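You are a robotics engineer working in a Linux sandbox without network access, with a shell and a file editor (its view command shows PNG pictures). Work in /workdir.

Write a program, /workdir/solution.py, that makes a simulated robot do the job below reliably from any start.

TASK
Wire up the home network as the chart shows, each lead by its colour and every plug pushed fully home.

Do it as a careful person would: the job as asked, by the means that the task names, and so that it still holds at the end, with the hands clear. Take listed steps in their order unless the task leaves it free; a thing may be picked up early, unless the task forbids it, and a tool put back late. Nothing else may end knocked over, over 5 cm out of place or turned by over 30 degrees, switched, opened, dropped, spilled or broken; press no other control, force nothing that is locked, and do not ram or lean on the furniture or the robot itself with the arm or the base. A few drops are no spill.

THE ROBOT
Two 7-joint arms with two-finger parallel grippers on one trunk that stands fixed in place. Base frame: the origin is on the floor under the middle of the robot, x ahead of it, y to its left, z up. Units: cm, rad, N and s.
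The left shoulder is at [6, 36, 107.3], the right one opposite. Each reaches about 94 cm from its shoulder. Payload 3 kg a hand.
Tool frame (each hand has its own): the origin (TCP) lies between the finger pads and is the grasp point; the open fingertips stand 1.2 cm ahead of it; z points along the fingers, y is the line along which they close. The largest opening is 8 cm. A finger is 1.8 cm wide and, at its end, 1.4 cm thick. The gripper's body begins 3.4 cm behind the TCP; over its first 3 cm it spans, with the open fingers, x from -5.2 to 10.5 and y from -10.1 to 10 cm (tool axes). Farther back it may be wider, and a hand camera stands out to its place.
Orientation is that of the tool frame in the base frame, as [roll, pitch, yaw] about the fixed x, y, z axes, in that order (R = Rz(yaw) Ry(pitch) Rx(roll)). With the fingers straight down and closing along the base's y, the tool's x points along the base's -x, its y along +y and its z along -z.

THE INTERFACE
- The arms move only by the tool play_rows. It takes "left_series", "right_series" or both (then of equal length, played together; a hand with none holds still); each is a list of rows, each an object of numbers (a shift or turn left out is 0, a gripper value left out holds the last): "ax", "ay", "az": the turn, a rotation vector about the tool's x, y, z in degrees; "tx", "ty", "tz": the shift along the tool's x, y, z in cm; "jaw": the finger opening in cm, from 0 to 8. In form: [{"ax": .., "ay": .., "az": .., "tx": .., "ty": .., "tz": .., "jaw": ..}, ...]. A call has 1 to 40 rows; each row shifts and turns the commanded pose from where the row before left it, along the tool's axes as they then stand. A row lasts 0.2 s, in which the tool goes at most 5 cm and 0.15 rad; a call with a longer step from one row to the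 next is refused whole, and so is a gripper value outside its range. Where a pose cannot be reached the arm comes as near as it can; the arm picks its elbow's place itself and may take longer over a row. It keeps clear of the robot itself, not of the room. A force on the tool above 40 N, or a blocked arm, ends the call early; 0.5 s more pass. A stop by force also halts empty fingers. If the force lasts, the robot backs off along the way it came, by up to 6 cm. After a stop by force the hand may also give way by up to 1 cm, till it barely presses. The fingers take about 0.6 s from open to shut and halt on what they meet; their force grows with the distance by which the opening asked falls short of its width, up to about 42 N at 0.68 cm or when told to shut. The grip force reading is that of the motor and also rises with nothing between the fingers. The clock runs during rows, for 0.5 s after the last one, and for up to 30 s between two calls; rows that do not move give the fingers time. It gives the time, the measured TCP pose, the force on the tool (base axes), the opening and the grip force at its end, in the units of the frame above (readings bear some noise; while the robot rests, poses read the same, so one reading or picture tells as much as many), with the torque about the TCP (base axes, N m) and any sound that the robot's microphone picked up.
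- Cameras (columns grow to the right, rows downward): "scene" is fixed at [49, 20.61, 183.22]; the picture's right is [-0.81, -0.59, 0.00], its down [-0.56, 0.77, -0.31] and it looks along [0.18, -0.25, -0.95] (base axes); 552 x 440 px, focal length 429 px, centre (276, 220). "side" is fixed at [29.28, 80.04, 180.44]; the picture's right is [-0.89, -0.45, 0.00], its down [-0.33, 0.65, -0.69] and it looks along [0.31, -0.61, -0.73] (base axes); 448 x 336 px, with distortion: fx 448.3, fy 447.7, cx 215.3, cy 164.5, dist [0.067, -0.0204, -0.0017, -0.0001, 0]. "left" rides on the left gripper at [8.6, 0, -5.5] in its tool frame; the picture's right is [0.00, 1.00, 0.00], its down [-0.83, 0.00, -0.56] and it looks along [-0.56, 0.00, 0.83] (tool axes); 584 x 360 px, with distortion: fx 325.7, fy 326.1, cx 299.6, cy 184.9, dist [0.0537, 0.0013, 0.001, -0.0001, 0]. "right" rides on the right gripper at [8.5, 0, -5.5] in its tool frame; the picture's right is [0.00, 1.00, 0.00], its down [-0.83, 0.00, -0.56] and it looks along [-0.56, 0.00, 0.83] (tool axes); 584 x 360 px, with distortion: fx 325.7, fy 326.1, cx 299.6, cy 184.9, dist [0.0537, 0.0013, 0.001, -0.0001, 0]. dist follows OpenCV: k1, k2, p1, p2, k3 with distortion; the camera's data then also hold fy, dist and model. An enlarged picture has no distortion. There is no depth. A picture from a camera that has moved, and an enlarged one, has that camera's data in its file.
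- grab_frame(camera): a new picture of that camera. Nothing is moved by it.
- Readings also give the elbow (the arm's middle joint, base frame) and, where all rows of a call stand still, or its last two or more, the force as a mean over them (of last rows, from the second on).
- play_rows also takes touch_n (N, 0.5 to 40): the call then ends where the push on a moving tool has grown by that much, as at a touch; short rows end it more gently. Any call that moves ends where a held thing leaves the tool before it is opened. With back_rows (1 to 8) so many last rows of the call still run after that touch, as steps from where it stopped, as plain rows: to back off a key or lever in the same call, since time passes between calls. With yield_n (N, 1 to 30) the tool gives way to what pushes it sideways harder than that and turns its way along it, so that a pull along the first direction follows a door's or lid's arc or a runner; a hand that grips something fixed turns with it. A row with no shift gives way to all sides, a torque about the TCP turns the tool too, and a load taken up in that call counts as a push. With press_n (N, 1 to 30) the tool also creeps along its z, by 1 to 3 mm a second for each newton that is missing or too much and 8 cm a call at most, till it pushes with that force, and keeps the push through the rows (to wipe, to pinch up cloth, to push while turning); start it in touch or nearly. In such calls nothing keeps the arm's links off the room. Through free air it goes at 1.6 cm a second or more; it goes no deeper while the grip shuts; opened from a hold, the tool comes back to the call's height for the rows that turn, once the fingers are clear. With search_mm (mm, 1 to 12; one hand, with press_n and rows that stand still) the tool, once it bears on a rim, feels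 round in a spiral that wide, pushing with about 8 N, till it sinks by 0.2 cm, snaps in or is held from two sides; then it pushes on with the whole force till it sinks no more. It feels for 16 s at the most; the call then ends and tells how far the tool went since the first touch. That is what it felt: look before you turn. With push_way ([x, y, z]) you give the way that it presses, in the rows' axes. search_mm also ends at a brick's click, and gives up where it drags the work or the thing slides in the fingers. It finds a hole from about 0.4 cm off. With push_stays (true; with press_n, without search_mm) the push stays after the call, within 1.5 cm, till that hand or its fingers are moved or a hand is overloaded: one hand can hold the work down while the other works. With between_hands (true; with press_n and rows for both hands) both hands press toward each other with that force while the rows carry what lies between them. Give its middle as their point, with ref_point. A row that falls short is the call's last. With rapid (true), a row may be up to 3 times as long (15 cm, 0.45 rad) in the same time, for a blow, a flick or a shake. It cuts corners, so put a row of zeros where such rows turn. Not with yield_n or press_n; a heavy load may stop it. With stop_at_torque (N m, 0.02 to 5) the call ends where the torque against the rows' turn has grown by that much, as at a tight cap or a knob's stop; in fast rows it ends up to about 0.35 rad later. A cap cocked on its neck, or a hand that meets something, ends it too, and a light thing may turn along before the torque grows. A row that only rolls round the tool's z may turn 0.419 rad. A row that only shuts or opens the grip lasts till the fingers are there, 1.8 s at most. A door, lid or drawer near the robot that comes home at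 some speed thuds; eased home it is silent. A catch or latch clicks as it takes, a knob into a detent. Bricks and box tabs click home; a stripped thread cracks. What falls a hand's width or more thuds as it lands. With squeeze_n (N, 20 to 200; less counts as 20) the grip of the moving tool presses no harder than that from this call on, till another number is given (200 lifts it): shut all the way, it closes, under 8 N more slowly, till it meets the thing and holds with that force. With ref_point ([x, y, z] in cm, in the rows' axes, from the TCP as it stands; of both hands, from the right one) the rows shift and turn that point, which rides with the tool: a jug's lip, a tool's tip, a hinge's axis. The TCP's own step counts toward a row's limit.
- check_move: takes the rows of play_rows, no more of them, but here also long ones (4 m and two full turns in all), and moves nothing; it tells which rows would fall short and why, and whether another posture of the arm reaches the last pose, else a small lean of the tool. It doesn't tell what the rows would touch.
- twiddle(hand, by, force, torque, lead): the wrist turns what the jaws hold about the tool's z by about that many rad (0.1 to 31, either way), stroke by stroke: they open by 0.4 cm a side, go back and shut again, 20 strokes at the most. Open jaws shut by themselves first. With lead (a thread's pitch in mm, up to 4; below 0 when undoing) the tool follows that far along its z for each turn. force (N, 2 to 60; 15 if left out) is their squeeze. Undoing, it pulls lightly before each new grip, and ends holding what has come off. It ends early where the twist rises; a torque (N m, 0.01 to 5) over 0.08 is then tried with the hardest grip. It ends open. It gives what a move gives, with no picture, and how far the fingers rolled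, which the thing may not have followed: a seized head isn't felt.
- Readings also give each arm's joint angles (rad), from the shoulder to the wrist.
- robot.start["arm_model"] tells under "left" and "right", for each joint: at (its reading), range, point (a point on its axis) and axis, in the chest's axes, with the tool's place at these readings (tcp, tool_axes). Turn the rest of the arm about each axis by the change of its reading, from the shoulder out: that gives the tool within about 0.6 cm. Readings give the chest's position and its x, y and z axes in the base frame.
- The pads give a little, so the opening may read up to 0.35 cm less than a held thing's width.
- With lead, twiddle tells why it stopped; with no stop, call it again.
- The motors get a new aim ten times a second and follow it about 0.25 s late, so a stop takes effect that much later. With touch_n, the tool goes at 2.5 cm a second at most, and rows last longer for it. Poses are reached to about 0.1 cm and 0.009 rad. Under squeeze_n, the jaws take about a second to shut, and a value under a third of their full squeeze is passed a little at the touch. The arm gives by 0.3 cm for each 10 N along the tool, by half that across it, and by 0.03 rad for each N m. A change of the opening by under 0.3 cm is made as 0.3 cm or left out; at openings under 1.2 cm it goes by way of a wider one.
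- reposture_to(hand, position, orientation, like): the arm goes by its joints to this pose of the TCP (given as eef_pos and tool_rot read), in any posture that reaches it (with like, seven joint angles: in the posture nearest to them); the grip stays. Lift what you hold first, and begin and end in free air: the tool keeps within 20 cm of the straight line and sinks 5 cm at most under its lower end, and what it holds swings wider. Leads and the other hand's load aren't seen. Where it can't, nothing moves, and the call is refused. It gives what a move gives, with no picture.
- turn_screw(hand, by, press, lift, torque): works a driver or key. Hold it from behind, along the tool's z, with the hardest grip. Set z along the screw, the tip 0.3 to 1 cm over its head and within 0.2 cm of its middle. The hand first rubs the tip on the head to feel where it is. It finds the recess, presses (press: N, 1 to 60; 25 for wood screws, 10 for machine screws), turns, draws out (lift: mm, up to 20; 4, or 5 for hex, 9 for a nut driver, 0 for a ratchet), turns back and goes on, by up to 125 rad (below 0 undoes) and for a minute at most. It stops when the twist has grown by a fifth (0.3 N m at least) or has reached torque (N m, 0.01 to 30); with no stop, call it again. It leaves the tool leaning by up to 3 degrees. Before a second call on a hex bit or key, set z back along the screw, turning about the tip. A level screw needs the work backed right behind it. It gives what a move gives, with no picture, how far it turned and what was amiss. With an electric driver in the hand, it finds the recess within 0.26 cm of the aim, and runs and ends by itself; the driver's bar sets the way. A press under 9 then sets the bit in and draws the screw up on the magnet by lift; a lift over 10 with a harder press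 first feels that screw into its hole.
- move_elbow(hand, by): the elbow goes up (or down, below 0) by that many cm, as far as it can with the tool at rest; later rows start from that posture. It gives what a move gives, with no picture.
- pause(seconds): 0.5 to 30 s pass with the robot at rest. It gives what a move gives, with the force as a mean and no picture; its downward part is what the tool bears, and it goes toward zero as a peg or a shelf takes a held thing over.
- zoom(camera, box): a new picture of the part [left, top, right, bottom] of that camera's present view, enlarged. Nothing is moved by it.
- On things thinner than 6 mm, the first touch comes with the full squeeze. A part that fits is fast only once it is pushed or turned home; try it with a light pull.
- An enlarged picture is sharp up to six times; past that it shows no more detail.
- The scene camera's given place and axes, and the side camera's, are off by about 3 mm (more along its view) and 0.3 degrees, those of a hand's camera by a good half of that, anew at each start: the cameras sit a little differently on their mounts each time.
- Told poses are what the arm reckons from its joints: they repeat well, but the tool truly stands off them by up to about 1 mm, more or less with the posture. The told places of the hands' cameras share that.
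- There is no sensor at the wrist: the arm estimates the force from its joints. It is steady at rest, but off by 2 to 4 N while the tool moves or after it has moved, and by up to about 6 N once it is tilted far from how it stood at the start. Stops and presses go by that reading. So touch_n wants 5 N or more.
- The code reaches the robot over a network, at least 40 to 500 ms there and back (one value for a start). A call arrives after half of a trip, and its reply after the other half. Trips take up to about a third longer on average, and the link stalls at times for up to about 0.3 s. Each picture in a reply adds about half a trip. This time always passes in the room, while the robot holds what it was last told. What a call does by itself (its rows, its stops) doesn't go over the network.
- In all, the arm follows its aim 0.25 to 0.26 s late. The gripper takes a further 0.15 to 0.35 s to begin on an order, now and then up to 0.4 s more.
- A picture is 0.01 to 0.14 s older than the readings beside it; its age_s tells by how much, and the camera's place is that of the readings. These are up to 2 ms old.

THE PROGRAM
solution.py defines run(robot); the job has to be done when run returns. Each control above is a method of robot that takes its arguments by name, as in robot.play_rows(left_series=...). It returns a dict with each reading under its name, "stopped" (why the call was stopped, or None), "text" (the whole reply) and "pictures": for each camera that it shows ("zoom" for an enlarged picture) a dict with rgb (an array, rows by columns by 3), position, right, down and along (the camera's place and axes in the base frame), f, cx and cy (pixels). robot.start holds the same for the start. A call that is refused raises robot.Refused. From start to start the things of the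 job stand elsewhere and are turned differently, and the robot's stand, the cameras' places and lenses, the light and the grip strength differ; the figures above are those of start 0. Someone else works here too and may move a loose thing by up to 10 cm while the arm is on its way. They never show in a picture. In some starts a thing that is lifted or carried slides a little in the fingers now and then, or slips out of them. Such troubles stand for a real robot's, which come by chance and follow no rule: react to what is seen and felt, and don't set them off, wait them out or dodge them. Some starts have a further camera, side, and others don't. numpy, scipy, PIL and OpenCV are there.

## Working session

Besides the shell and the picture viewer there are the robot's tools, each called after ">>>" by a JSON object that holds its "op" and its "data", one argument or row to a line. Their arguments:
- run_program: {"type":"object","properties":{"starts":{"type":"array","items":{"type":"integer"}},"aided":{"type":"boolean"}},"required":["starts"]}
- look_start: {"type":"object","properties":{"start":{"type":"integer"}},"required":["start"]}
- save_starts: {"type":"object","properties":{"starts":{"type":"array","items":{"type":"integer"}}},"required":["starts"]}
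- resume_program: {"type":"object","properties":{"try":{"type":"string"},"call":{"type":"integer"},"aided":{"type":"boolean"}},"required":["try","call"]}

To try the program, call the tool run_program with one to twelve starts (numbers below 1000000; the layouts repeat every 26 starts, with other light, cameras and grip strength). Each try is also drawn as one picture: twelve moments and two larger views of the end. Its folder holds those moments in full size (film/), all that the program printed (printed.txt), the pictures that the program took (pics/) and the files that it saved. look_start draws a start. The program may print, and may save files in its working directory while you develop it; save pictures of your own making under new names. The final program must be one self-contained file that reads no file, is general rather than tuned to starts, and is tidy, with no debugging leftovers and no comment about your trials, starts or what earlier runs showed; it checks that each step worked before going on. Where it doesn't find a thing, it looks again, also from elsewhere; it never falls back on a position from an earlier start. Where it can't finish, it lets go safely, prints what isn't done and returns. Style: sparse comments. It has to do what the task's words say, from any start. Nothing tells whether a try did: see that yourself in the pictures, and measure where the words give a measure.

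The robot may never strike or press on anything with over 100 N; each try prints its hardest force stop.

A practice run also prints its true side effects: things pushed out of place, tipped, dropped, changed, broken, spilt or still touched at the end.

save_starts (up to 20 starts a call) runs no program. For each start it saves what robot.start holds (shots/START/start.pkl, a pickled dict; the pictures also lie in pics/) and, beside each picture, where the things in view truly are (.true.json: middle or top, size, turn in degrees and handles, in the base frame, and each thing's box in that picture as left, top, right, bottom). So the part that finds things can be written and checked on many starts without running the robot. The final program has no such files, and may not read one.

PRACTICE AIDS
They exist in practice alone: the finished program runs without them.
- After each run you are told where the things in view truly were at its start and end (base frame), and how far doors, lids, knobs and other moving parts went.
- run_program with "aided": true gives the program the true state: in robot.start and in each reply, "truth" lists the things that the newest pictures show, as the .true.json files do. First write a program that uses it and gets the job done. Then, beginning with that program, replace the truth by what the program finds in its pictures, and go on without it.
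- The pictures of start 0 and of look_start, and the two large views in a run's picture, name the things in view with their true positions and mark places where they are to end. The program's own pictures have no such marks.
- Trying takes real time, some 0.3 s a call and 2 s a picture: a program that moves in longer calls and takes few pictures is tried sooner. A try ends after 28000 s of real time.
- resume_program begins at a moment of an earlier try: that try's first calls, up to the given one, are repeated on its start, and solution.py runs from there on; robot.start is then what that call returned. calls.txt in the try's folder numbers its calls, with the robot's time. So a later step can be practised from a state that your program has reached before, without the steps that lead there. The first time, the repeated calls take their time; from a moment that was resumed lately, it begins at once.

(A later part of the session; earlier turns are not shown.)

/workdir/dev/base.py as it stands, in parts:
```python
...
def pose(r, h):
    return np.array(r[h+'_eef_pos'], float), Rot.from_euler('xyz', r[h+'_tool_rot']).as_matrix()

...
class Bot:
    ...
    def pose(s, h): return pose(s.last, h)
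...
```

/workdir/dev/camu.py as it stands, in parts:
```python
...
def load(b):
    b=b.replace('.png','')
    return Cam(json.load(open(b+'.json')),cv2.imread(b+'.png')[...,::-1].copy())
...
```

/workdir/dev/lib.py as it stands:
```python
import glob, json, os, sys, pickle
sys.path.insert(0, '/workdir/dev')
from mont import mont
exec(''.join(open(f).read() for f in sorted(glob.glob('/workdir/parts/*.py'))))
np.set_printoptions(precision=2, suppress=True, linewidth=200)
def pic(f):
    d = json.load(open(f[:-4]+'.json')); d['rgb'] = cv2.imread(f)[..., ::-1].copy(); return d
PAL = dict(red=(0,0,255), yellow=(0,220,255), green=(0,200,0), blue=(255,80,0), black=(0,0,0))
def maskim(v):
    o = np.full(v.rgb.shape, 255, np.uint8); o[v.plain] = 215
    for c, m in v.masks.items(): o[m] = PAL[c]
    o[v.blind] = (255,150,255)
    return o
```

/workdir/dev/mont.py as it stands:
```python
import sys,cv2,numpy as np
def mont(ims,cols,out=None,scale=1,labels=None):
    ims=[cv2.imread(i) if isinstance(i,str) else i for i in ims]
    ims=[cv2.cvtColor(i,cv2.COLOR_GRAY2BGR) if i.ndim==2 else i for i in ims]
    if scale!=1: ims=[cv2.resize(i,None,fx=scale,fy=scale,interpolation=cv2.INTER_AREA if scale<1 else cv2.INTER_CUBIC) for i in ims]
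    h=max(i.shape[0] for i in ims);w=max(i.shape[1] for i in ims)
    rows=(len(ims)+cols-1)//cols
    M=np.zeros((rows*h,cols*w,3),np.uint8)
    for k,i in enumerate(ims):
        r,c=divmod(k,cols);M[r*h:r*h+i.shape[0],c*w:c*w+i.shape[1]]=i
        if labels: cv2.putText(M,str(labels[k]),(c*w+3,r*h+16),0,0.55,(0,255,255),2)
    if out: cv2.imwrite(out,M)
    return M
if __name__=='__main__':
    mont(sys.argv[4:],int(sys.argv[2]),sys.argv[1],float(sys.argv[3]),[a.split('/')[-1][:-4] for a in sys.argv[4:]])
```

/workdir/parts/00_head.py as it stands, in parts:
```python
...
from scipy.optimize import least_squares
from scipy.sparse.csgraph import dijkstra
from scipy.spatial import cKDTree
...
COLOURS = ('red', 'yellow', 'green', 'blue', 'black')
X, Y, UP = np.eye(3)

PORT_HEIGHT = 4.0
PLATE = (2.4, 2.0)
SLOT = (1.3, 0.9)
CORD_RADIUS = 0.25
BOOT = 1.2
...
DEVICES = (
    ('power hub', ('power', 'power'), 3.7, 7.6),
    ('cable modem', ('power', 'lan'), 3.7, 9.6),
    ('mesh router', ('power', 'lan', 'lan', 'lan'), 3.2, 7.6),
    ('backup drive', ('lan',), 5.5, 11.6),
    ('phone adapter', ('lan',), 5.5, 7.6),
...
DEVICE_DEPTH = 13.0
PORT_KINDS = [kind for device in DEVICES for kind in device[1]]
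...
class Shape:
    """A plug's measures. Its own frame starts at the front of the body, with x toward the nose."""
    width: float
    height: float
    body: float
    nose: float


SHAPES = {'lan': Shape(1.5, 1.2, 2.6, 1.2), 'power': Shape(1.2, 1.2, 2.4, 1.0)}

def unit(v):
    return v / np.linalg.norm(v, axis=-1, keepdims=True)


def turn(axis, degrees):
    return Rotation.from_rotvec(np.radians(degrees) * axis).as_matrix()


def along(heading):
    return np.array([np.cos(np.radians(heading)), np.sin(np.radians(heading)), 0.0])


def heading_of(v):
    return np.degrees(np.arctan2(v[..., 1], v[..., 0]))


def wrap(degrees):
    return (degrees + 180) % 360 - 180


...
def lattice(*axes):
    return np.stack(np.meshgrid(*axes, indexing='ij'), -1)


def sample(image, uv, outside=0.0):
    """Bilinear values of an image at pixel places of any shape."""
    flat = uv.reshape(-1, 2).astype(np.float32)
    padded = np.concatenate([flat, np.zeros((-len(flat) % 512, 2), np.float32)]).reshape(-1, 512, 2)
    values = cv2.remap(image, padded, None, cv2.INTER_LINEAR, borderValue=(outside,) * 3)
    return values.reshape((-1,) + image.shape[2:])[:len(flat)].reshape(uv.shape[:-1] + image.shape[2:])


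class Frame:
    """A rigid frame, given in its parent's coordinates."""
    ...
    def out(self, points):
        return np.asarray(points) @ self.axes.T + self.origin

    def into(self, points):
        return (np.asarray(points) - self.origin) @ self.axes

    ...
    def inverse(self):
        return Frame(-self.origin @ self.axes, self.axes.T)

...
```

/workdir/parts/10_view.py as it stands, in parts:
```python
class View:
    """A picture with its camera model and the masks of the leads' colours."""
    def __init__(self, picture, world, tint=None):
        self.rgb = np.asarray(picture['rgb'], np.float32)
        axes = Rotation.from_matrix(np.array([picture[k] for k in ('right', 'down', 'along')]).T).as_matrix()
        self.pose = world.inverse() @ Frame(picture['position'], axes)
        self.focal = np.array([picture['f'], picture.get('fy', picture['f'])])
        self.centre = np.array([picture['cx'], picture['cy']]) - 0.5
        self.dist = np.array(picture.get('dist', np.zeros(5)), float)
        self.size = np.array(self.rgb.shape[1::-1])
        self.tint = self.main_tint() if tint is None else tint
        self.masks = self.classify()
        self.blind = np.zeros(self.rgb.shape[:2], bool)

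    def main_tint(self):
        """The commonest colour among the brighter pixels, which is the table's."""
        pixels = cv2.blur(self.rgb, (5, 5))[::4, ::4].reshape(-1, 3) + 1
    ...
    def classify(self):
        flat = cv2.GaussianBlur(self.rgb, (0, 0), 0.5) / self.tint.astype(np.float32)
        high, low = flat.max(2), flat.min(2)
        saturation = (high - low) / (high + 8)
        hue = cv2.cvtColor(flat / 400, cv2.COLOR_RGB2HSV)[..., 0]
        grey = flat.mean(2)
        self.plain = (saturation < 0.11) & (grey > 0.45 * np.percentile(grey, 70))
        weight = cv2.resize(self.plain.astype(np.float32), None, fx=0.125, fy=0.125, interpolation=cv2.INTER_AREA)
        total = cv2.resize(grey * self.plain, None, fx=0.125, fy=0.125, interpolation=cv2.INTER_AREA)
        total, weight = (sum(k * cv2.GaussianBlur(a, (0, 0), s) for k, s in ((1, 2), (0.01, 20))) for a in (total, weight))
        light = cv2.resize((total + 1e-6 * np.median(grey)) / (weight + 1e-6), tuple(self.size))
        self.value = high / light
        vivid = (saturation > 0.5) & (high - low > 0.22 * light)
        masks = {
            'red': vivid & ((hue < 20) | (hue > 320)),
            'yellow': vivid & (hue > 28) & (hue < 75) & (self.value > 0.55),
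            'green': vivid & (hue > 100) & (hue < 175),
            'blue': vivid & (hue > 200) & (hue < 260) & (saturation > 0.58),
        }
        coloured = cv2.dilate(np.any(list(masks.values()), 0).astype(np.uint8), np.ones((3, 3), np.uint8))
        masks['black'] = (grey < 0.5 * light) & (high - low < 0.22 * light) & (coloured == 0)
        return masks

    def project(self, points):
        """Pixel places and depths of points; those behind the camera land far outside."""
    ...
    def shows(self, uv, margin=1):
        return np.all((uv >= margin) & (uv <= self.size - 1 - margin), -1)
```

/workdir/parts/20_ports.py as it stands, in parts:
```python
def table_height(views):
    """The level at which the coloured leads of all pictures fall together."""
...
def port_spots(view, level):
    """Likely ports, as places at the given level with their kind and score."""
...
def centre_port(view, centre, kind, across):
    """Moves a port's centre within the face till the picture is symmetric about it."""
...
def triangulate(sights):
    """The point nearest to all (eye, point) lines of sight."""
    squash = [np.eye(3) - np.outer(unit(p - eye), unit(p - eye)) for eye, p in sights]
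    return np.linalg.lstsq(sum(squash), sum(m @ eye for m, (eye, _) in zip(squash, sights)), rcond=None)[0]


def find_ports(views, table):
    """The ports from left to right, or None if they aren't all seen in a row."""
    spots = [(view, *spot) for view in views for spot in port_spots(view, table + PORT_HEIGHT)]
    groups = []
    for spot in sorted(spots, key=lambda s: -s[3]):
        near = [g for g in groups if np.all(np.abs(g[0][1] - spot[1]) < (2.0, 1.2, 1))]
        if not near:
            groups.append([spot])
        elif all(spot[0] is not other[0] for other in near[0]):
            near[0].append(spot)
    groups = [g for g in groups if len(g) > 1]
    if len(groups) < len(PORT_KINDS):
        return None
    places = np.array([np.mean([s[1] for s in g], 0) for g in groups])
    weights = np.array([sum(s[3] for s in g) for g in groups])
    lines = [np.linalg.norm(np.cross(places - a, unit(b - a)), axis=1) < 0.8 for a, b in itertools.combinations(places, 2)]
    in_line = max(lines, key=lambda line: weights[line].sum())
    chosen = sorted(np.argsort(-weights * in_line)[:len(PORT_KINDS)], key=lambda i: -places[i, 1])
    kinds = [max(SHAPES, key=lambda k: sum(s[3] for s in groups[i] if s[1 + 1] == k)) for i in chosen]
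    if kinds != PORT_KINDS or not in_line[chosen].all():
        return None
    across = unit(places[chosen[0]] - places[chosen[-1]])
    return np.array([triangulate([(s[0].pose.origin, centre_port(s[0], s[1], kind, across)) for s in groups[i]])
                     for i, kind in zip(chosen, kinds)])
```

View /workdir/v/a.png

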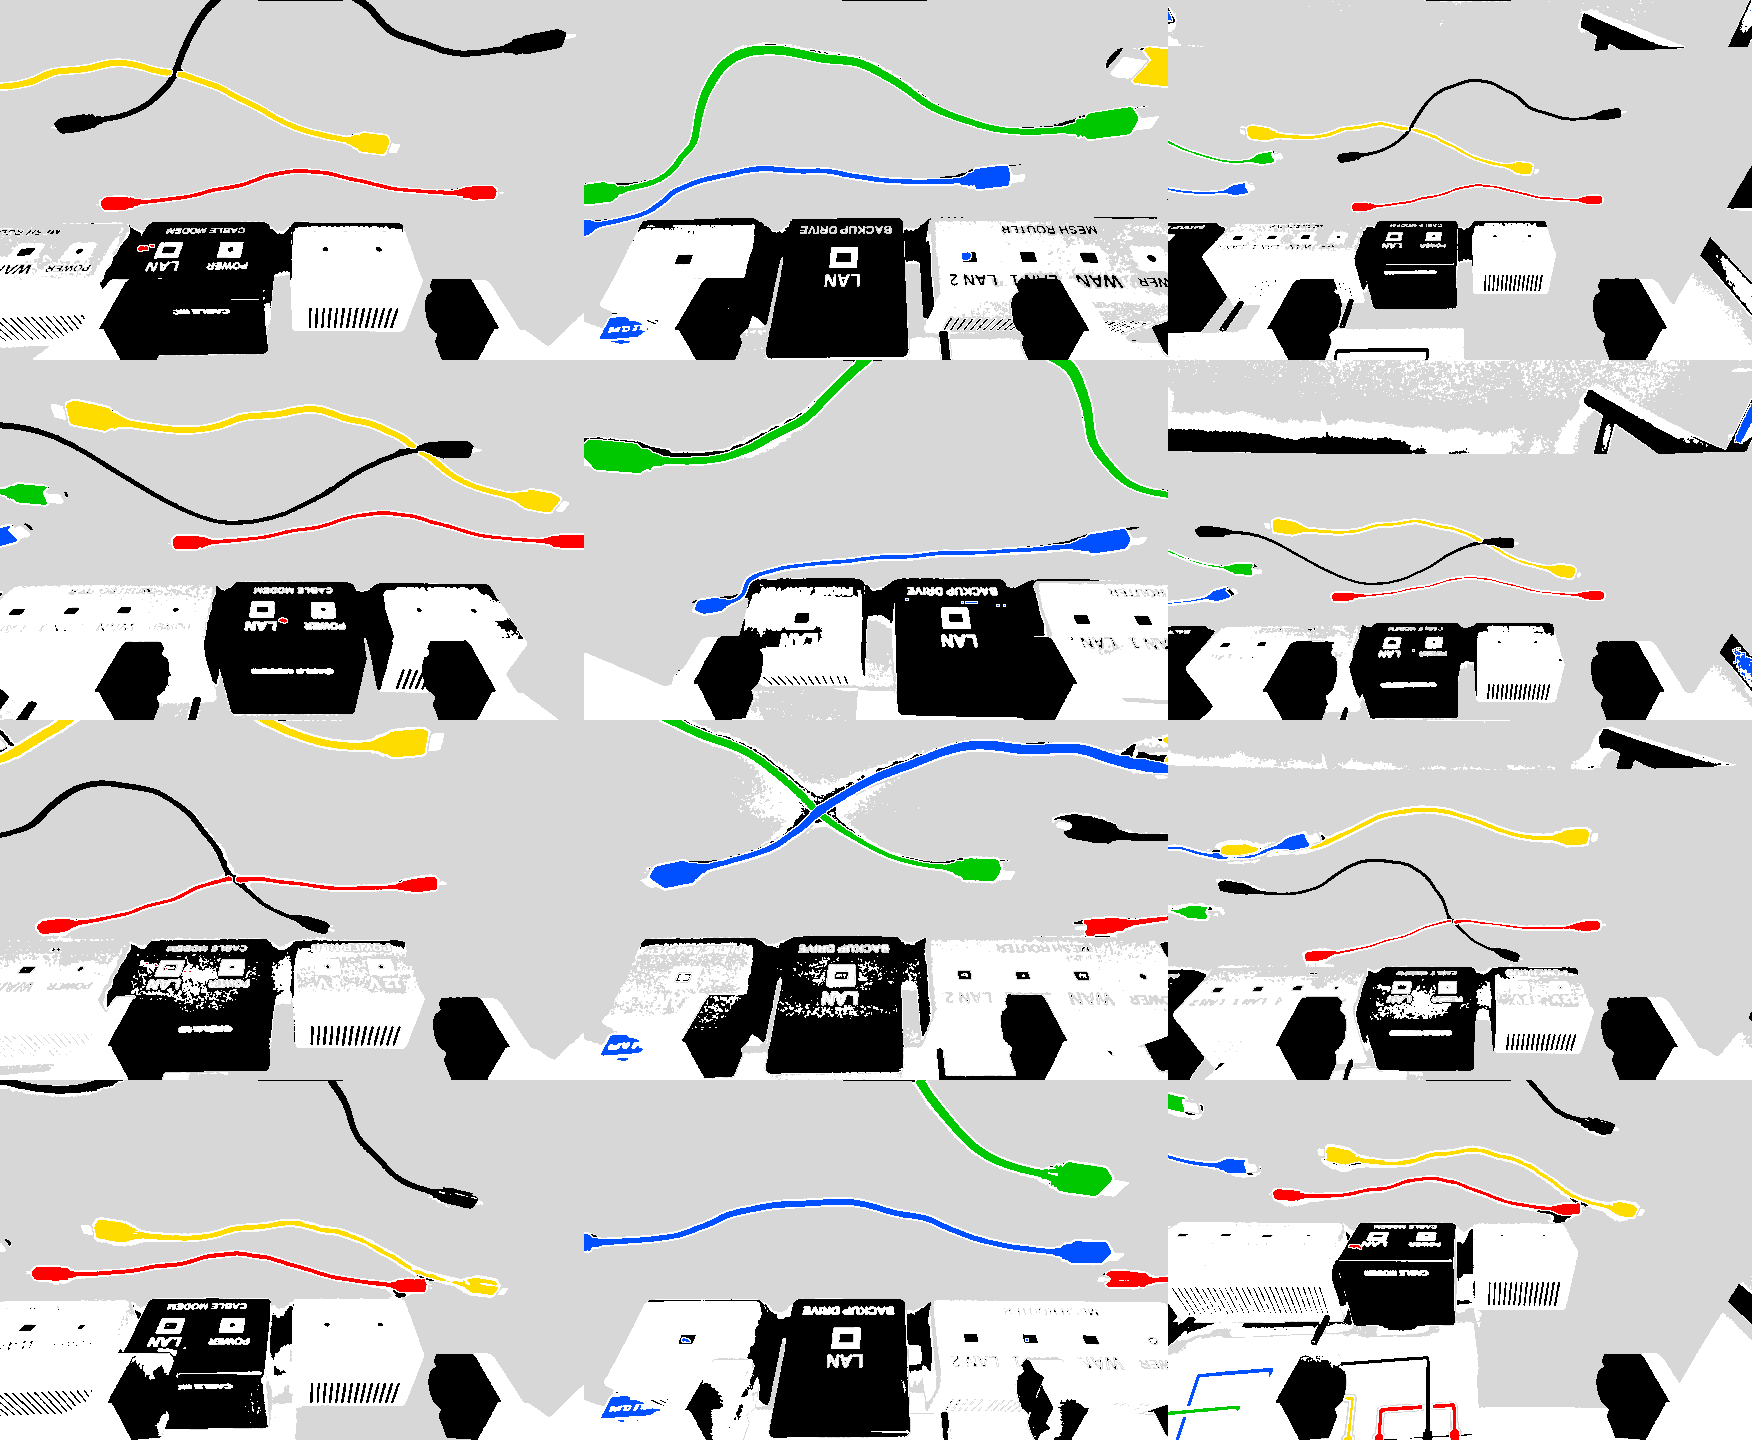

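```bash
cd /workdir; python3 - <<'E'
import re
p='parts/00_head.py'; s=open(p).read()
s=s.replace("PORT_HEIGHT = 4.0\nPLATE = (2.4, 2.0)\n","PORT_HEIGHT = 4.2\n")
s=s.replace("""    nose: float

""","""    nose: float
    rounding: float

""").replace("Shape(1.5, 1.2, 2.6, 1.2), 'power': Shape(1.2, 1.2, 2.4, 1.0)","Shape(1.5, 1.2, 2.6, 1.2, 0.2), 'power': Shape(1.2, 1.2, 2.4, 1.0, 0.2)")
s=s.replace('''def sample(image''','''def corners(low, high):
    return lattice(*zip(low, high)).reshape(-1, 3)


def box_distance(points, low, high):
    """Signed distance from a box, in the box's axes."""
    beyond = np.maximum(np.subtract(low, points), np.subtract(points, high))
    return np.linalg.norm(np.maximum(beyond, 0), axis=-1) + np.minimum(beyond.max(-1), 0)


def disc(radius):
    size = 2 * max(1, int(round(radius))) + 1
    return cv2.getStructuringElement(cv2.MORPH_ELLIPSE, (size, size))


def sample(image''')
open(p,'w').write(s)

p='parts/10_view.py'; s=open(p).read()
s=s.replace("""        masks['black'] = (grey < 0.5 * light) & (high - low < 0.22 * light) & (coloured == 0)
""","""        bluish = flat[..., 2] > 1.15 * flat[..., 0]
        masks['black'] = (grey < np.where(bluish, 0.65, 0.42) * light) & (high - low < 0.3 * light) & (coloured == 0)
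""")
s=s.replace("""        self.blind = np.zeros(self.rgb.shape[:2], bool)
""","""        self.blind = np.zeros(self.rgb.shape[:2], bool)
        self.murky = self.blind.copy()
        self.depths = {}
""")
s=s.rstrip()+'''

    def cover(self, points, margin=0):
        """The mask of a convex body's outline."""
        mask = np.zeros(self.rgb.shape[:2], np.uint8)
        uv, depth = self.project(points)
        if (depth > 1).sum() > 2:
            cv2.fillConvexPoly(mask, cv2.convexHull(np.round(uv[depth > 1]).astype(np.int32)), 1)
        return (cv2.dilate(mask, disc(margin)) if margin else mask) > 0

    def unknown(self, colour):
        return self.blind | self.murky if colour == 'black' else self.blind

    def depth_map(self, colour):
        """Signed distance in pixels into a lead's mask, bridged where other cords cross it, and where that is unsure."""
        if colour not in self.depths:
            scale = self.focal[0] / self.pose.origin[2]
            own = (self.masks[colour] & ~self.unknown(colour)).astype(np.uint8)
            others = np.any([m for c, m in self.masks.items() if c != colour], 0) & ~self.murky
            others |= np.any([self.masks[c] for c in COLOURS[:4] if c != colour], 0)
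            others = cv2.dilate(others.astype(np.uint8), disc(2))
            own = cv2.morphologyEx(own, cv2.MORPH_CLOSE, disc(1))
            own |= cv2.morphologyEx(own, cv2.MORPH_CLOSE, disc(0.55 * scale)) & others
            own = ndimage.binary_fill_holes(own) & (cv2.morphologyEx(own, cv2.MORPH_CLOSE, disc(0.3 * scale)) > 0)
            inner, outer = (cv2.distanceTransform(m.astype(np.uint8), cv2.DIST_L2, 0) for m in (own, ~own))
            signed = cv2.GaussianBlur(np.where(own, inner - 0.5, 0.5 - np.minimum(outer, 500)), (0, 0), 0.6)
            self.depths[colour] = signed, self.unknown(colour).astype(np.float32), (others & ~own).astype(np.float32)
        return self.depths[colour]

    def inside(self, colour, points):
        """How deep points lie in a lead's outline in cm, whether they can be seen, and whether a cord hides them."""
        signed, unknown, others = self.depth_map(colour)
        uv, depth = self.project(points)
        seen = (sample(unknown, uv, 1.0) < 0.1) & (depth > 1)
        return sample(signed, uv, -20.0) * depth / self.focal[0], seen, sample(others, uv) > 0.5


'''
open(p,'w').write(s)

p='parts/20_ports.py'; s=open(p).read()
s=s[:s.index('def find_ports')]+'''def ports_at(views, level):
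    """The ports from left to right, or None if they aren't all seen in a row near that level."""
    spots = [(view, *spot) for view in views for spot in port_spots(view, level)]
    groups = []
    for spot in sorted(spots, key=lambda s: -s[3]):
        near = [g for g in groups if np.all(np.abs(g[0][1] - spot[1]) < (2.0, 1.5, 1))]
        if not near:
            groups.append([spot])
        elif all(spot[0] is not other[0] for other in near[0]):
            near[0].append(spot)
    groups = [g for g in groups if len(g) > 1]
    if len(groups) < len(PORT_KINDS):
        return None
    places = np.array([np.mean([s[1] for s in g], 0) for g in groups])
    weights = np.array([sum(s[3] for s in g) for g in groups])
    lines = [np.linalg.norm(np.cross(places - a, unit(b - a)), axis=1) < 1 for a, b in itertools.combinations(places, 2)]
    in_line = max(lines, key=lambda line: weights[line].sum())
    chosen = sorted(np.argsort(-weights * in_line)[:len(PORT_KINDS)], key=lambda i: -places[i, 1])
    kinds = [max(SHAPES, key=lambda k: sum(s[3] for s in groups[i] if s[2] == k)) for i in chosen]
    if kinds != PORT_KINDS or not in_line[chosen].all() or np.diff(places[chosen, 1]).max() > -3.5:
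        return None
    across = unit(places[chosen[0]] - places[chosen[-1]])
    return np.array([triangulate([(s[0].pose.origin, centre_port(s[0], s[1], kind, across)) for s in groups[i]])
                     for i, kind in zip(chosen, kinds)])


def find_ports(views, table):
    for offset in (0, 0.7, -0.7, 1.4, -1.4):
        ports = ports_at(views, table + PORT_HEIGHT + offset)
        if ports is not None:
            return ports_at(views, np.median(ports[:, 2]))
    return None


def row_frame(ports):
    slope = np.median([(a[0] - b[0]) / (a[1] - b[1]) for a, b in itertools.combinations(ports, 2) if a[1] - b[1] > 25])
    axes = turn(UP, -np.degrees(np.arctan(slope)))
    local = ports @ axes
    return Frame(axes @ (np.median(local[:, 0]), local[0, 1], np.median(local[:, 2]) - PORT_HEIGHT), axes)


def device_boxes(ports):
    boxes, first = [], 0
    for _, kinds, overhang, height in DEVICES:
        left, right = ports[first, 1], ports[first + len(kinds) - 1, 1]
        boxes.append(((0, right - overhang, 0), (DEVICE_DEPTH, left + overhang, height)))
        first += len(kinds)
    return np.array(boxes, float)


def table_edge(views, ports):
    """How far in front of the devices the table ends: the first long edge that all pictures show."""
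    depths = np.arange(-8, -50, -0.2)
    grid = lattice(depths, np.arange(ports[-1, 1], ports[0, 1], 0.5), [0.0])[:, :, 0]
    steps = []
    for view in views:
        uv = view.project(grid)[0]
        shown = view.shows(uv)
        colours = np.log(sample(view.rgb, uv) + 10)
        change = np.where((shown[3:] & shown[:-3])[..., None], colours[3:] - colours[:-3], np.nan)
        steps.append([np.linalg.norm(np.nanmedian(row, 0)) if np.isfinite(row).sum() > 90 else np.nan for row in change])
    steps = np.ma.masked_invalid(steps).mean(0).filled(0)
    return depths[1 + np.argmax(steps > max(0.1, 0.4 * steps.max()))]


'''
open(p,'w').write(s)
E
cat > parts/30_leads.py <<'E'
@dataclass
class Plug:
    colour: str
    shape: Shape
    pose: Frame
    misfit: float = 0.0

    @property
    def heading(self):
        return heading_of(self.pose.axes[:, 0])

    @property
    def pitch(self):
        return np.degrees(np.arcsin(self.pose.axes[2, 0]))

    def point(self, ahead):
        """A point on its axis, counted from the front of the body."""
        return self.pose.out(np.multiply.outer(ahead, X))

    @property
    def middle(self):
        return self.point(-self.shape.body / 2)

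    @property
    def tail(self):
        return self.point(-self.shape.body - BOOT)

    def core(self):
        """Corners of the body less its rounding, in its own frame."""
        half = np.array([self.shape.body, self.shape.width, self.shape.height]) / 2 - self.shape.rounding
        return corners(-half, half) - X * self.shape.body / 2


def plug_pose(shape, middle, heading, pitch=0.0, roll=0.0):
    axes = turn(UP, heading) @ turn(Y, -pitch) @ turn(X, roll)
    return Frame(middle + axes[:, 0] * shape.body / 2, axes)


def outline_points(view, plug):
    """Points in the plug's frame that lie a known depth inside its outline in this picture, with those depths."""
    core, shape = plug.core(), plug.shape
    uv, depth = view.project(plug.pose.out(core))
    ring = cv2.convexHull(uv.astype(np.float32), returnPoints=False)[:, 0]
    points = np.concatenate([np.linspace(core[a], core[b], int(np.linalg.norm(uv[a] - uv[b]) * depth[a] / view.focal[0] / 0.2) + 1,
                                         endpoint=False) for a, b in zip(ring, np.roll(ring, -1))])
    seen = view.project(plug.pose.out(points))[0]
    boot = view.project(plug.point(-shape.body - np.linspace(0.2, BOOT + 0.6, 8)))[0]
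    reach = np.array([0.8] * 4 + [0.65] * 4) * view.focal[0] / depth.mean()
    points = points[np.all(np.linalg.norm(seen[:, None] - boot, axis=2) > reach, 1)]
    cord = -np.outer(shape.body + BOOT + np.array([0.4, 0.7, 1.0]), X)
    return np.concatenate([points, cord]), np.r_[np.full(len(points), shape.rounding), [CORD_RADIUS] * len(cord)]


def outline_errors(view, plug, outline):
    points, depths = outline
    inside, seen, hidden = view.inside(plug.colour, plug.pose.out(points))
    return (inside - depths) * seen * np.where(hidden, 0.1, 1), seen


def fit_plug(views, colour, shape, middle, heading, roll=0.0):
    """Fits a plug that lies on the table or on other cords to its outlines."""
    def make(v):
        return Plug(colour, shape, plug_pose(shape, v[:3], v[3], v[4], roll))

    def errors(v, outlines):
        plug = make(v)
        lift = plug.pose.out(plug.core())[:, 2].min() - shape.rounding
        rest = [0.25 * lift, 0.008 * v[4]]
        return np.concatenate([outline_errors(view, plug, o)[0] for view, o in zip(views, outlines)] + [rest])

    v = np.r_[middle, heading, 0.0]
    steps = np.array([0.04, 0.04, 0.04, 1.0, 1.0])
    for softness in (0.3, 0.15, 0.08):
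        outlines = [outline_points(view, make(v)) for view in views]
        v = settle(lambda w: errors(w, outlines), v, steps, softness)
    plug = make(v)
    left, seen = (np.concatenate(part) for part in zip(*(outline_errors(view, plug, outline_points(view, plug)) for view in views)))
    plug.misfit = np.minimum(np.abs(left[seen]), 0.4).mean() if seen.sum() > 15 else 1.0
    return plug


def settle(errors, start, steps, softness, rounds=6):
    """Robust Gauss-Newton with derivatives taken over the given steps."""
    v = np.array(start, float)
    for _ in range(rounds):
        now = errors(v)
        slopes = np.array([(errors(v + d) - errors(v - d)) / 2 for d in np.diag(steps)]).T
        weighted = slopes / (1 + (now / softness) ** 2)[:, None]
        move = np.linalg.solve(weighted.T @ slopes + 2e-4 * np.eye(len(v)), -weighted.T @ now)
        v += steps * move / max(1, np.abs(move).max() / 12)
        if np.abs(move).max() < 0.15:
            break
    return v


def trace_lead(views, colour, devices):
    """Points along a lead's middle line with its radius there, from where the pictures agree."""
    levels = np.arange(0.25, 6.0, 0.2)
    found = []
    for view in views:
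        signed = view.depth_map(colour)[0]
        ridge = (signed > -0.1) & (signed >= cv2.dilate(signed, disc(1)) - 0.45) & ~view.unknown(colour)
        uv = np.argwhere(ridge)[:, ::-1]
        if not len(uv):
            continue
        rays = view.rays(uv)
        uv, rays = uv[rays[:, 2] < -0.25], rays[rays[:, 2] < -0.25]
        points = view.pose.origin + rays * ((levels[:, None] - view.pose.origin[2]) / rays[:, 2])[..., None]
        radius = view.inside(colour, points)[0]
        witnesses, doubt, least = np.zeros(radius.shape), np.zeros(radius.shape), radius.copy()
        for other in views:
            if other is not view:
                inside, seen, hidden = other.inside(colour, points)
                seen &= (points[..., 0] < 0) | (inside > 0)
                short = np.clip(0.8 * np.minimum(radius, 0.6) - inside, 0, 0.8)
                doubt += seen * np.where(hidden, np.minimum(short, 0.25), short)
                witnesses += seen
                least = np.where(seen & ~hidden, np.minimum(least, inside + 0.15), least)
        doubt = np.where(witnesses > 0, doubt / np.maximum(witnesses, 1), 0.27)
        in_device = np.any([box_distance(points, *box) < 0.1 for box in devices], 0)
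        cost = doubt + 0.03 * np.abs(levels[:, None] - np.minimum(radius, 0.6)) + in_device
        pick = np.argmin(cost, 0), np.arange(len(uv))
        keep = (cost[pick] < (0.25 if colour == 'black' else 0.35)) & (radius[pick] < 1.3) & (points[pick][:, 0] < DEVICE_DEPTH)
        found.append(np.c_[points[pick], np.minimum(radius, least + 0.05)[pick]][keep])
    found = np.concatenate(found) if found else np.zeros((0, 4))
    if len(found) < 10:
        return np.zeros((0, 3)), np.zeros(0)
    tree = cKDTree(found[:, :2])
    seeds = found[np.unique(np.round(found[:, :2] / 0.3), axis=0, return_index=True)[1], :2]
    merged = np.array([np.r_[found[near, :2].mean(0), np.median(found[near, 2]), np.percentile(found[near, 3], 75)]
                       for near in tree.query_ball_point(seeds, 0.35)])
    pieces = connected_components(neighbour_graph(merged[:, :2], 1.0), directed=False)[1]
    long_enough = np.array([np.ptp(merged[pieces == p, :2], axis=0).max() > 2.0 for p in range(pieces.max() + 1)])
    merged = merged[long_enough[pieces]]
    return merged[:, :3], merged[:, 3]


def neighbour_graph(points, reach):
    tree = cKDTree(points)
    return tree.sparse_distance_matrix(tree, reach, output_type='coo_matrix')


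def loose_plugs(views, colour, shape, points, radii, taken):
    """Plugs at the thick places of a lead, best fit first, leaving out the taken places."""
    plugs = []
    open_to_try = (radii > 0.42) & np.all([np.linalg.norm(points[:, :2] - place[:2], axis=1) > 1.6 for place in taken], 0)
    bulk = np.array([np.maximum(radii[near] - 0.3, 0).mean() for near in cKDTree(points).query_ball_point(points, 0.9)])
    for _ in range(5):
        if not open_to_try.any():
            break
        middle = points[np.argmax(bulk * open_to_try)]
        gaps = np.linalg.norm(points[:, :2] - middle[:2], axis=1)
        open_to_try &= gaps > 2.2
        plug = best_plug(views, colour, shape, middle)
        if plug.misfit < 0.17 and all(np.linalg.norm(plug.middle - p) > 1.2 for p in taken + [p.middle for p in plugs]):
            plugs.append(plug)
    return sorted(plugs, key=lambda p: p.misfit)[:2 - len(taken)]


def best_plug(views, colour, shape, middle):
    """Finds the way in which the cord leaves a thick place, then fits the plug there."""
    headings = np.arange(-180, 180, 10.0)
    ahead = np.array([-3.2, -2.6, -2.0, -1.0, 1.0, 2.3, 2.9])
    wanted = np.array([0.25, 0.3, 0.4, 0.5, 0.4, -0.3, -0.6])
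    points = middle + ahead[:, None, None] * np.array([along(h) for h in headings])
    cost = np.zeros(len(headings))
    for view in views:
        inside, seen, _ = view.inside(colour, points)
        cost += (seen * np.clip((wanted[:, None] - inside) * np.sign(wanted)[:, None], 0, 0.7)).sum(0)
    views = [view for view in views if view.inside(colour, middle[None])[1][0]]
    return fit_plug(views, colour, shape, middle, headings[np.argmin(cost)]) if views else Plug(colour, shape, Frame(middle), 1.0)


E
sed -i 's/from scipy.sparse.csgraph import dijkstra/from scipy.sparse.csgraph import connected_components, dijkstra/' parts/00_head.py
cat >> dev/lib.py <<'E'
def truth_of(s):
    T={}
    for f in glob.glob(f'/workdir/shots/{s}/pics/*.true.json'):
        for t in json.load(open(f))['things']:
            if 'plug' in t['name']: T[tuple(t['centre'])]=t
    return list(T.values())
def mapim(leads, plugs, devices, edge, k=10):
    im=np.full((50*k,140*k,3),235,np.uint8)
    P=lambda p:(int((35-p[1])*k),int((14-p[0])*k))
    for lo,hi in devices: cv2.rectangle(im,P(lo),P(hi),(150,150,150),-1)
    cv2.line(im,P((edge,35)),P((edge,-105)),(120,120,120),1)
    for c,(pts,r) in leads.items():
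        for p,q in zip(pts,r): cv2.circle(im,P(p),max(1,int(q*k)),PAL[c],-1 if p[2]<1.2 else 1)
    for p in plugs:
        cv2.arrowedLine(im,P(p.middle),P(p.point(3)),(255,0,255),1,tipLength=.2)
    return im
E
cd dev; cat > t2.py <<'E'
from lib import *
import time
ims=[]
KIND=dict(red='power',black='power',yellow='lan',green='lan',blue='lan')
for s in (0,1,2,7,11,15,17,21,22,23,24,25):
    F=sorted(f for f in glob.glob(f'../data/006_start{s}/*.png'))
    V={os.path.basename(f):View(pic(f),Frame()) for f in F}
    z=table_height([V['000_left.png'],V['000_right.png'],V['000_scene.png']])
    H=[v for k,v in V.items() if 'left' in k or 'right' in k]
    P=find_ports(H[:6],z); W=row_frame(P); ports=W.into(P); dev=device_boxes(ports)
    for v in H: v.pose=W.inverse()@v.pose
    U=H[:2]+H[6:]
    edge=table_edge(U,ports)
    t=time.time()
    for v in U:
        v.blind[272:,:185]=1; v.blind[272:,415:]=1; v.blind[:3]=1
        for b in dev: v.murky|=v.cover(corners(*b),3)
    L={};PL=[]
    for c in COLOURS:
        L[c]=trace_lead(U,c,dev); PL+=loose_plugs(U,c,SHAPES[KIND[c]],*L[c],[])
    o=[]
    for p in PL:
        m=W.out(p.point((p.shape.nose-p.shape.body-BOOT)/2)); T=min([t for t in truth_of(s) if t['name'].startswith(p.colour)],key=lambda t:np.linalg.norm(m-t['centre']))
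        o.append('%s %.1f,%.1f,%.1f,%d,%d m%.2f'%(p.colour[:3],*(m-T['centre']),wrap(p.heading-T['yaw']-90),p.pitch,p.misfit))
    print(s,W.origin,'%.2f edge %.1f'%(heading_of(W.axes[:,0]),edge),'t%.1f'%(time.time()-t),len(PL),' | '.join(o))
    ims.append(mapim(L,PL,dev,edge,6))
mont(ims,2,'../v/a.png')
E
python3 t2.py
```

```text
0 [77.76 22.21 74.11] 0.11 edge -26.8 t0.9 9 red -0.2,-0.2,-0.3,0,0 m0.06 | red -0.0,0.5,-0.1,-5,7 m0.13 | yel -0.3,-0.4,-0.2,0,0 m0.05 | yel -0.5,0.1,0.5,3,-1 m0.10 | gre 0.1,-0.2,-0.3,2,-1 m0.06 | gre -0.4,-0.4,0.4,15,27 m0.11 | blu -0.1,0.0,0.2,0,0 m0.06 | blu -27.1,-11.6,0.0,-1,0 m0.07 | bla -0.3,-0.1,0.1,0,-1 m0.10
1 [77.62 32.16 74.1 ] 0.47 edge -27.2 t0.9 10 red 0.0,-0.2,-0.3,-2,-3 m0.06 | red 0.6,0.9,-0.6,1,-3 m0.14 | yel -0.1,-0.3,-0.1,0,0 m0.04 | yel 0.6,1.1,-0.4,1,2 m0.14 | gre 0.3,0.7,0.1,0,-3 m0.08 | gre 0.3,0.0,0.3,9,26 m0.12 | blu 0.3,0.7,0.2,2,-3 m0.05 | blu -0.0,-0.3,0.8,0,9 m0.14 | bla -0.1,-0.1,-0.2,0,1 m0.08 | bla 19.3,-16.5,-0.5,-161,0 m0.10
2 [78.09 32.43 74.2 ] -0.60 edge -26.6 t0.9 10 red 0.1,-0.1,-0.0,-1,0 m0.09 | red -0.1,0.7,-0.1,1,3 m0.13 | yel 0.1,-0.3,-0.0,0,0 m0.04 | yel -0.4,0.3,0.8,10,-21 m0.08 | gre -0.3,0.2,-0.2,0,4 m0.07 | gre -0.4,-0.1,0.6,15,30 m0.12 | blu -0.1,0.0,-0.3,2,0 m0.06 | blu -0.3,0.0,0.5,1,7 m0.14 | bla 15.9,17.2,1.0,-105,-7 m0.10 | bla -0.1,0.5,-0.1,0,2 m0.10
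7 [77.97 36.92 74.02] -0.02 edge -8.2 t0.9 10 red 0.1,-0.4,-0.1,-1,0 m0.08 | red -0.1,-0.2,0.2,1,-3 m0.10 | yel 0.0,-0.5,-0.2,-1,-1 m0.06 | yel 0.0,-0.1,0.2,-5,28 m0.08 | gre 0.2,-0.0,-0.1,0,0 m0.10 | gre 0.1,-0.5,0.1,2,7 m0.13 | blu 0.2,-0.0,-0.1,0,0 m0.08 | blu -0.1,-0.5,0.2,14,27 m0.10 | bla 0.2,0.2,-0.4,0,1 m0.08 | bla 0.2,-0.4,-0.0,0,2 m0.08
11 [78.24 27.14 74.05] -0.23 edge -8.8 t0.8 9 red 0.2,-0.2,-0.5,0,-1 m0.07 | red -0.0,0.3,0.2,-2,3 m0.16 | yel 0.2,-0.3,-0.4,0,0 m0.05 | yel 0.3,0.5,0.5,-2,9 m0.10 | gre 0.1,0.3,0.4,11,-12 m0.09 | gre 0.0,-0.1,0.4,9,23 m0.13 | blu 0.1,-0.0,0.4,14,-27 m0.07 | blu 0.1,0.1,-0.0,-3,-6 m0.13 | bla 0.1,0.1,0.1,2,-6 m0.06
15 [77.99 22.46 74.11] 0.17 edge -26.8 t1.0 10 red 0.4,0.3,-0.7,-1,-2 m0.09 | red -0.0,0.3,0.4,0,1 m0.10 | yel 0.1,-0.0,-0.0,0,1 m0.05 | yel -0.0,0.4,0.4,0,5 m0.08 | gre 0.8,-1.1,-0.4,28,-19 m0.08 | gre 0.2,-0.4,0.1,0,0 m0.12 | blu -23.4,0.0,0.7,-144,21 m0.05 | blu -22.4,-2.4,0.4,32,-5 m0.06 | bla 0.1,0.0,0.1,0,5 m0.07 | bla 0.2,-0.1,0.1,0,0 m0.09
17 [78.21 32.27 74.03] -0.18 edge -8.2 t0.9 10 red 0.2,-0.1,-0.2,0,0 m0.07 | red 0.3,0.1,0.0,0,4 m0.11 | yel -0.0,0.1,0.2,-2,26 m0.03 | yel 0.3,-0.2,-0.2,0,3 m0.04 | gre 0.0,0.1,0.1,0,-2 m0.08 | gre -0.0,-0.4,0.1,3,-11 m0.10 | blu 0.4,-0.5,-1.0,1,-2 m0.06 | blu -0.0,-0.3,0.3,2,7 m0.11 | bla 0.3,0.0,-0.1,0,1 m0.06 | bla 0.0,0.0,0.4,3,-14 m0.10
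21 [78.09 42.18 74.13] -0.20 edge -26.6 t0.9 10 red 0.2,-0.1,0.1,-1,0 m0.09 | red 0.0,0.0,0.4,0,5 m0.13 | yel 0.2,-0.3,0.0,0,2 m0.04 | yel -0.0,0.1,0.3,-3,10 m0.10 | gre 0.1,0.2,-0.2,0,3 m0.09 | gre 0.0,-0.5,0.3,1,7 m0.13 | blu -24.8,65.9,-0.0,-127,3 m0.06 | blu 0.0,0.2,-0.2,3,-1 m0.09 | bla 0.2,-0.1,0.0,2,5 m0.08 | bla -0.0,0.0,0.2,-2,8 m0.09
22 [77.74 32.55 73.95] 0.39 edge -26.8 t0.9 10 red -0.1,0.3,-0.0,0,1 m0.09 | red -0.1,0.3,-0.2,0,-1 m0.10 | yel -0.2,0.1,-0.1,-2,-3 m0.03 | yel -0.2,0.4,0.0,-1,-4 m0.14 | gre 0.2,-0.1,-0.1,0,-24 m0.11 | gre 0.1,-0.3,-0.3,0,6 m0.13 | blu 0.1,0.1,-0.2,1,-4 m0.09 | blu 0.0,-0.3,0.0,1,6 m0.11 | bla 5.4,-3.7,0.5,134,-14 m0.10 | bla 0.5,0.4,-0.9,0,0 m0.12
23 [77.73 32.57 73.96] 0.23 edge -8.2 t0.8 9 red -0.1,0.2,-0.3,3,-5 m0.06 | red -0.3,0.5,0.3,2,-3 m0.10 | yel -0.1,0.3,-0.2,0,0 m0.04 | yel -0.1,0.1,-0.4,-2,-3 m0.06 | gre 0.5,-1.1,-2.0,0,0 m0.07 | gre 0.1,-0.0,0.0,-1,2 m0.11 | blu 0.1,0.2,0.0,0,2 m0.06 | blu -0.2,-0.1,0.3,2,4 m0.10 | bla -0.2,0.2,-0.1,-1,-3 m0.06
24 [78.13 27.22 74.05] -0.56 edge -26.8 t0.8 9 red 0.1,-0.2,-0.0,0,0 m0.08 | red -0.1,0.1,0.2,-16,26 m0.15 | yel 0.2,-0.3,-0.0,1,2 m0.04 | yel 0.1,0.5,0.0,-1,16 m0.16 | gre 0.4,-0.0,-1.6,0,2 m0.07 | gre -0.4,-0.1,-0.2,0,0 m0.09 | blu -0.4,-0.0,-0.2,0,1 m0.06 | blu -0.4,-0.3,0.5,1,14 m0.15 | bla -0.1,0.0,0.2,-15,33 m0.14
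25 [78.11 22.56 74.11] -0.01 edge -26.8 t1.0 10 red 0.1,0.5,0.3,0,4 m0.11 | red 0.3,0.2,-0.3,0,0 m0.12 | yel 0.2,0.1,0.0,0,0 m0.04 | yel 0.1,0.5,0.3,0,3 m0.05 | gre -0.0,0.0,0.1,-1,3 m0.10 | gre 0.1,-0.4,-0.2,0,0 m0.14 | blu 31.5,83.5,0.0,-65,0 m0.03 | blu 29.7,81.4,0.1,116,-3 m0.04 | bla 20.0,32.2,4.8,91,13 m0.09 | bla 0.1,0.4,0.1,0,1 m0.10
```

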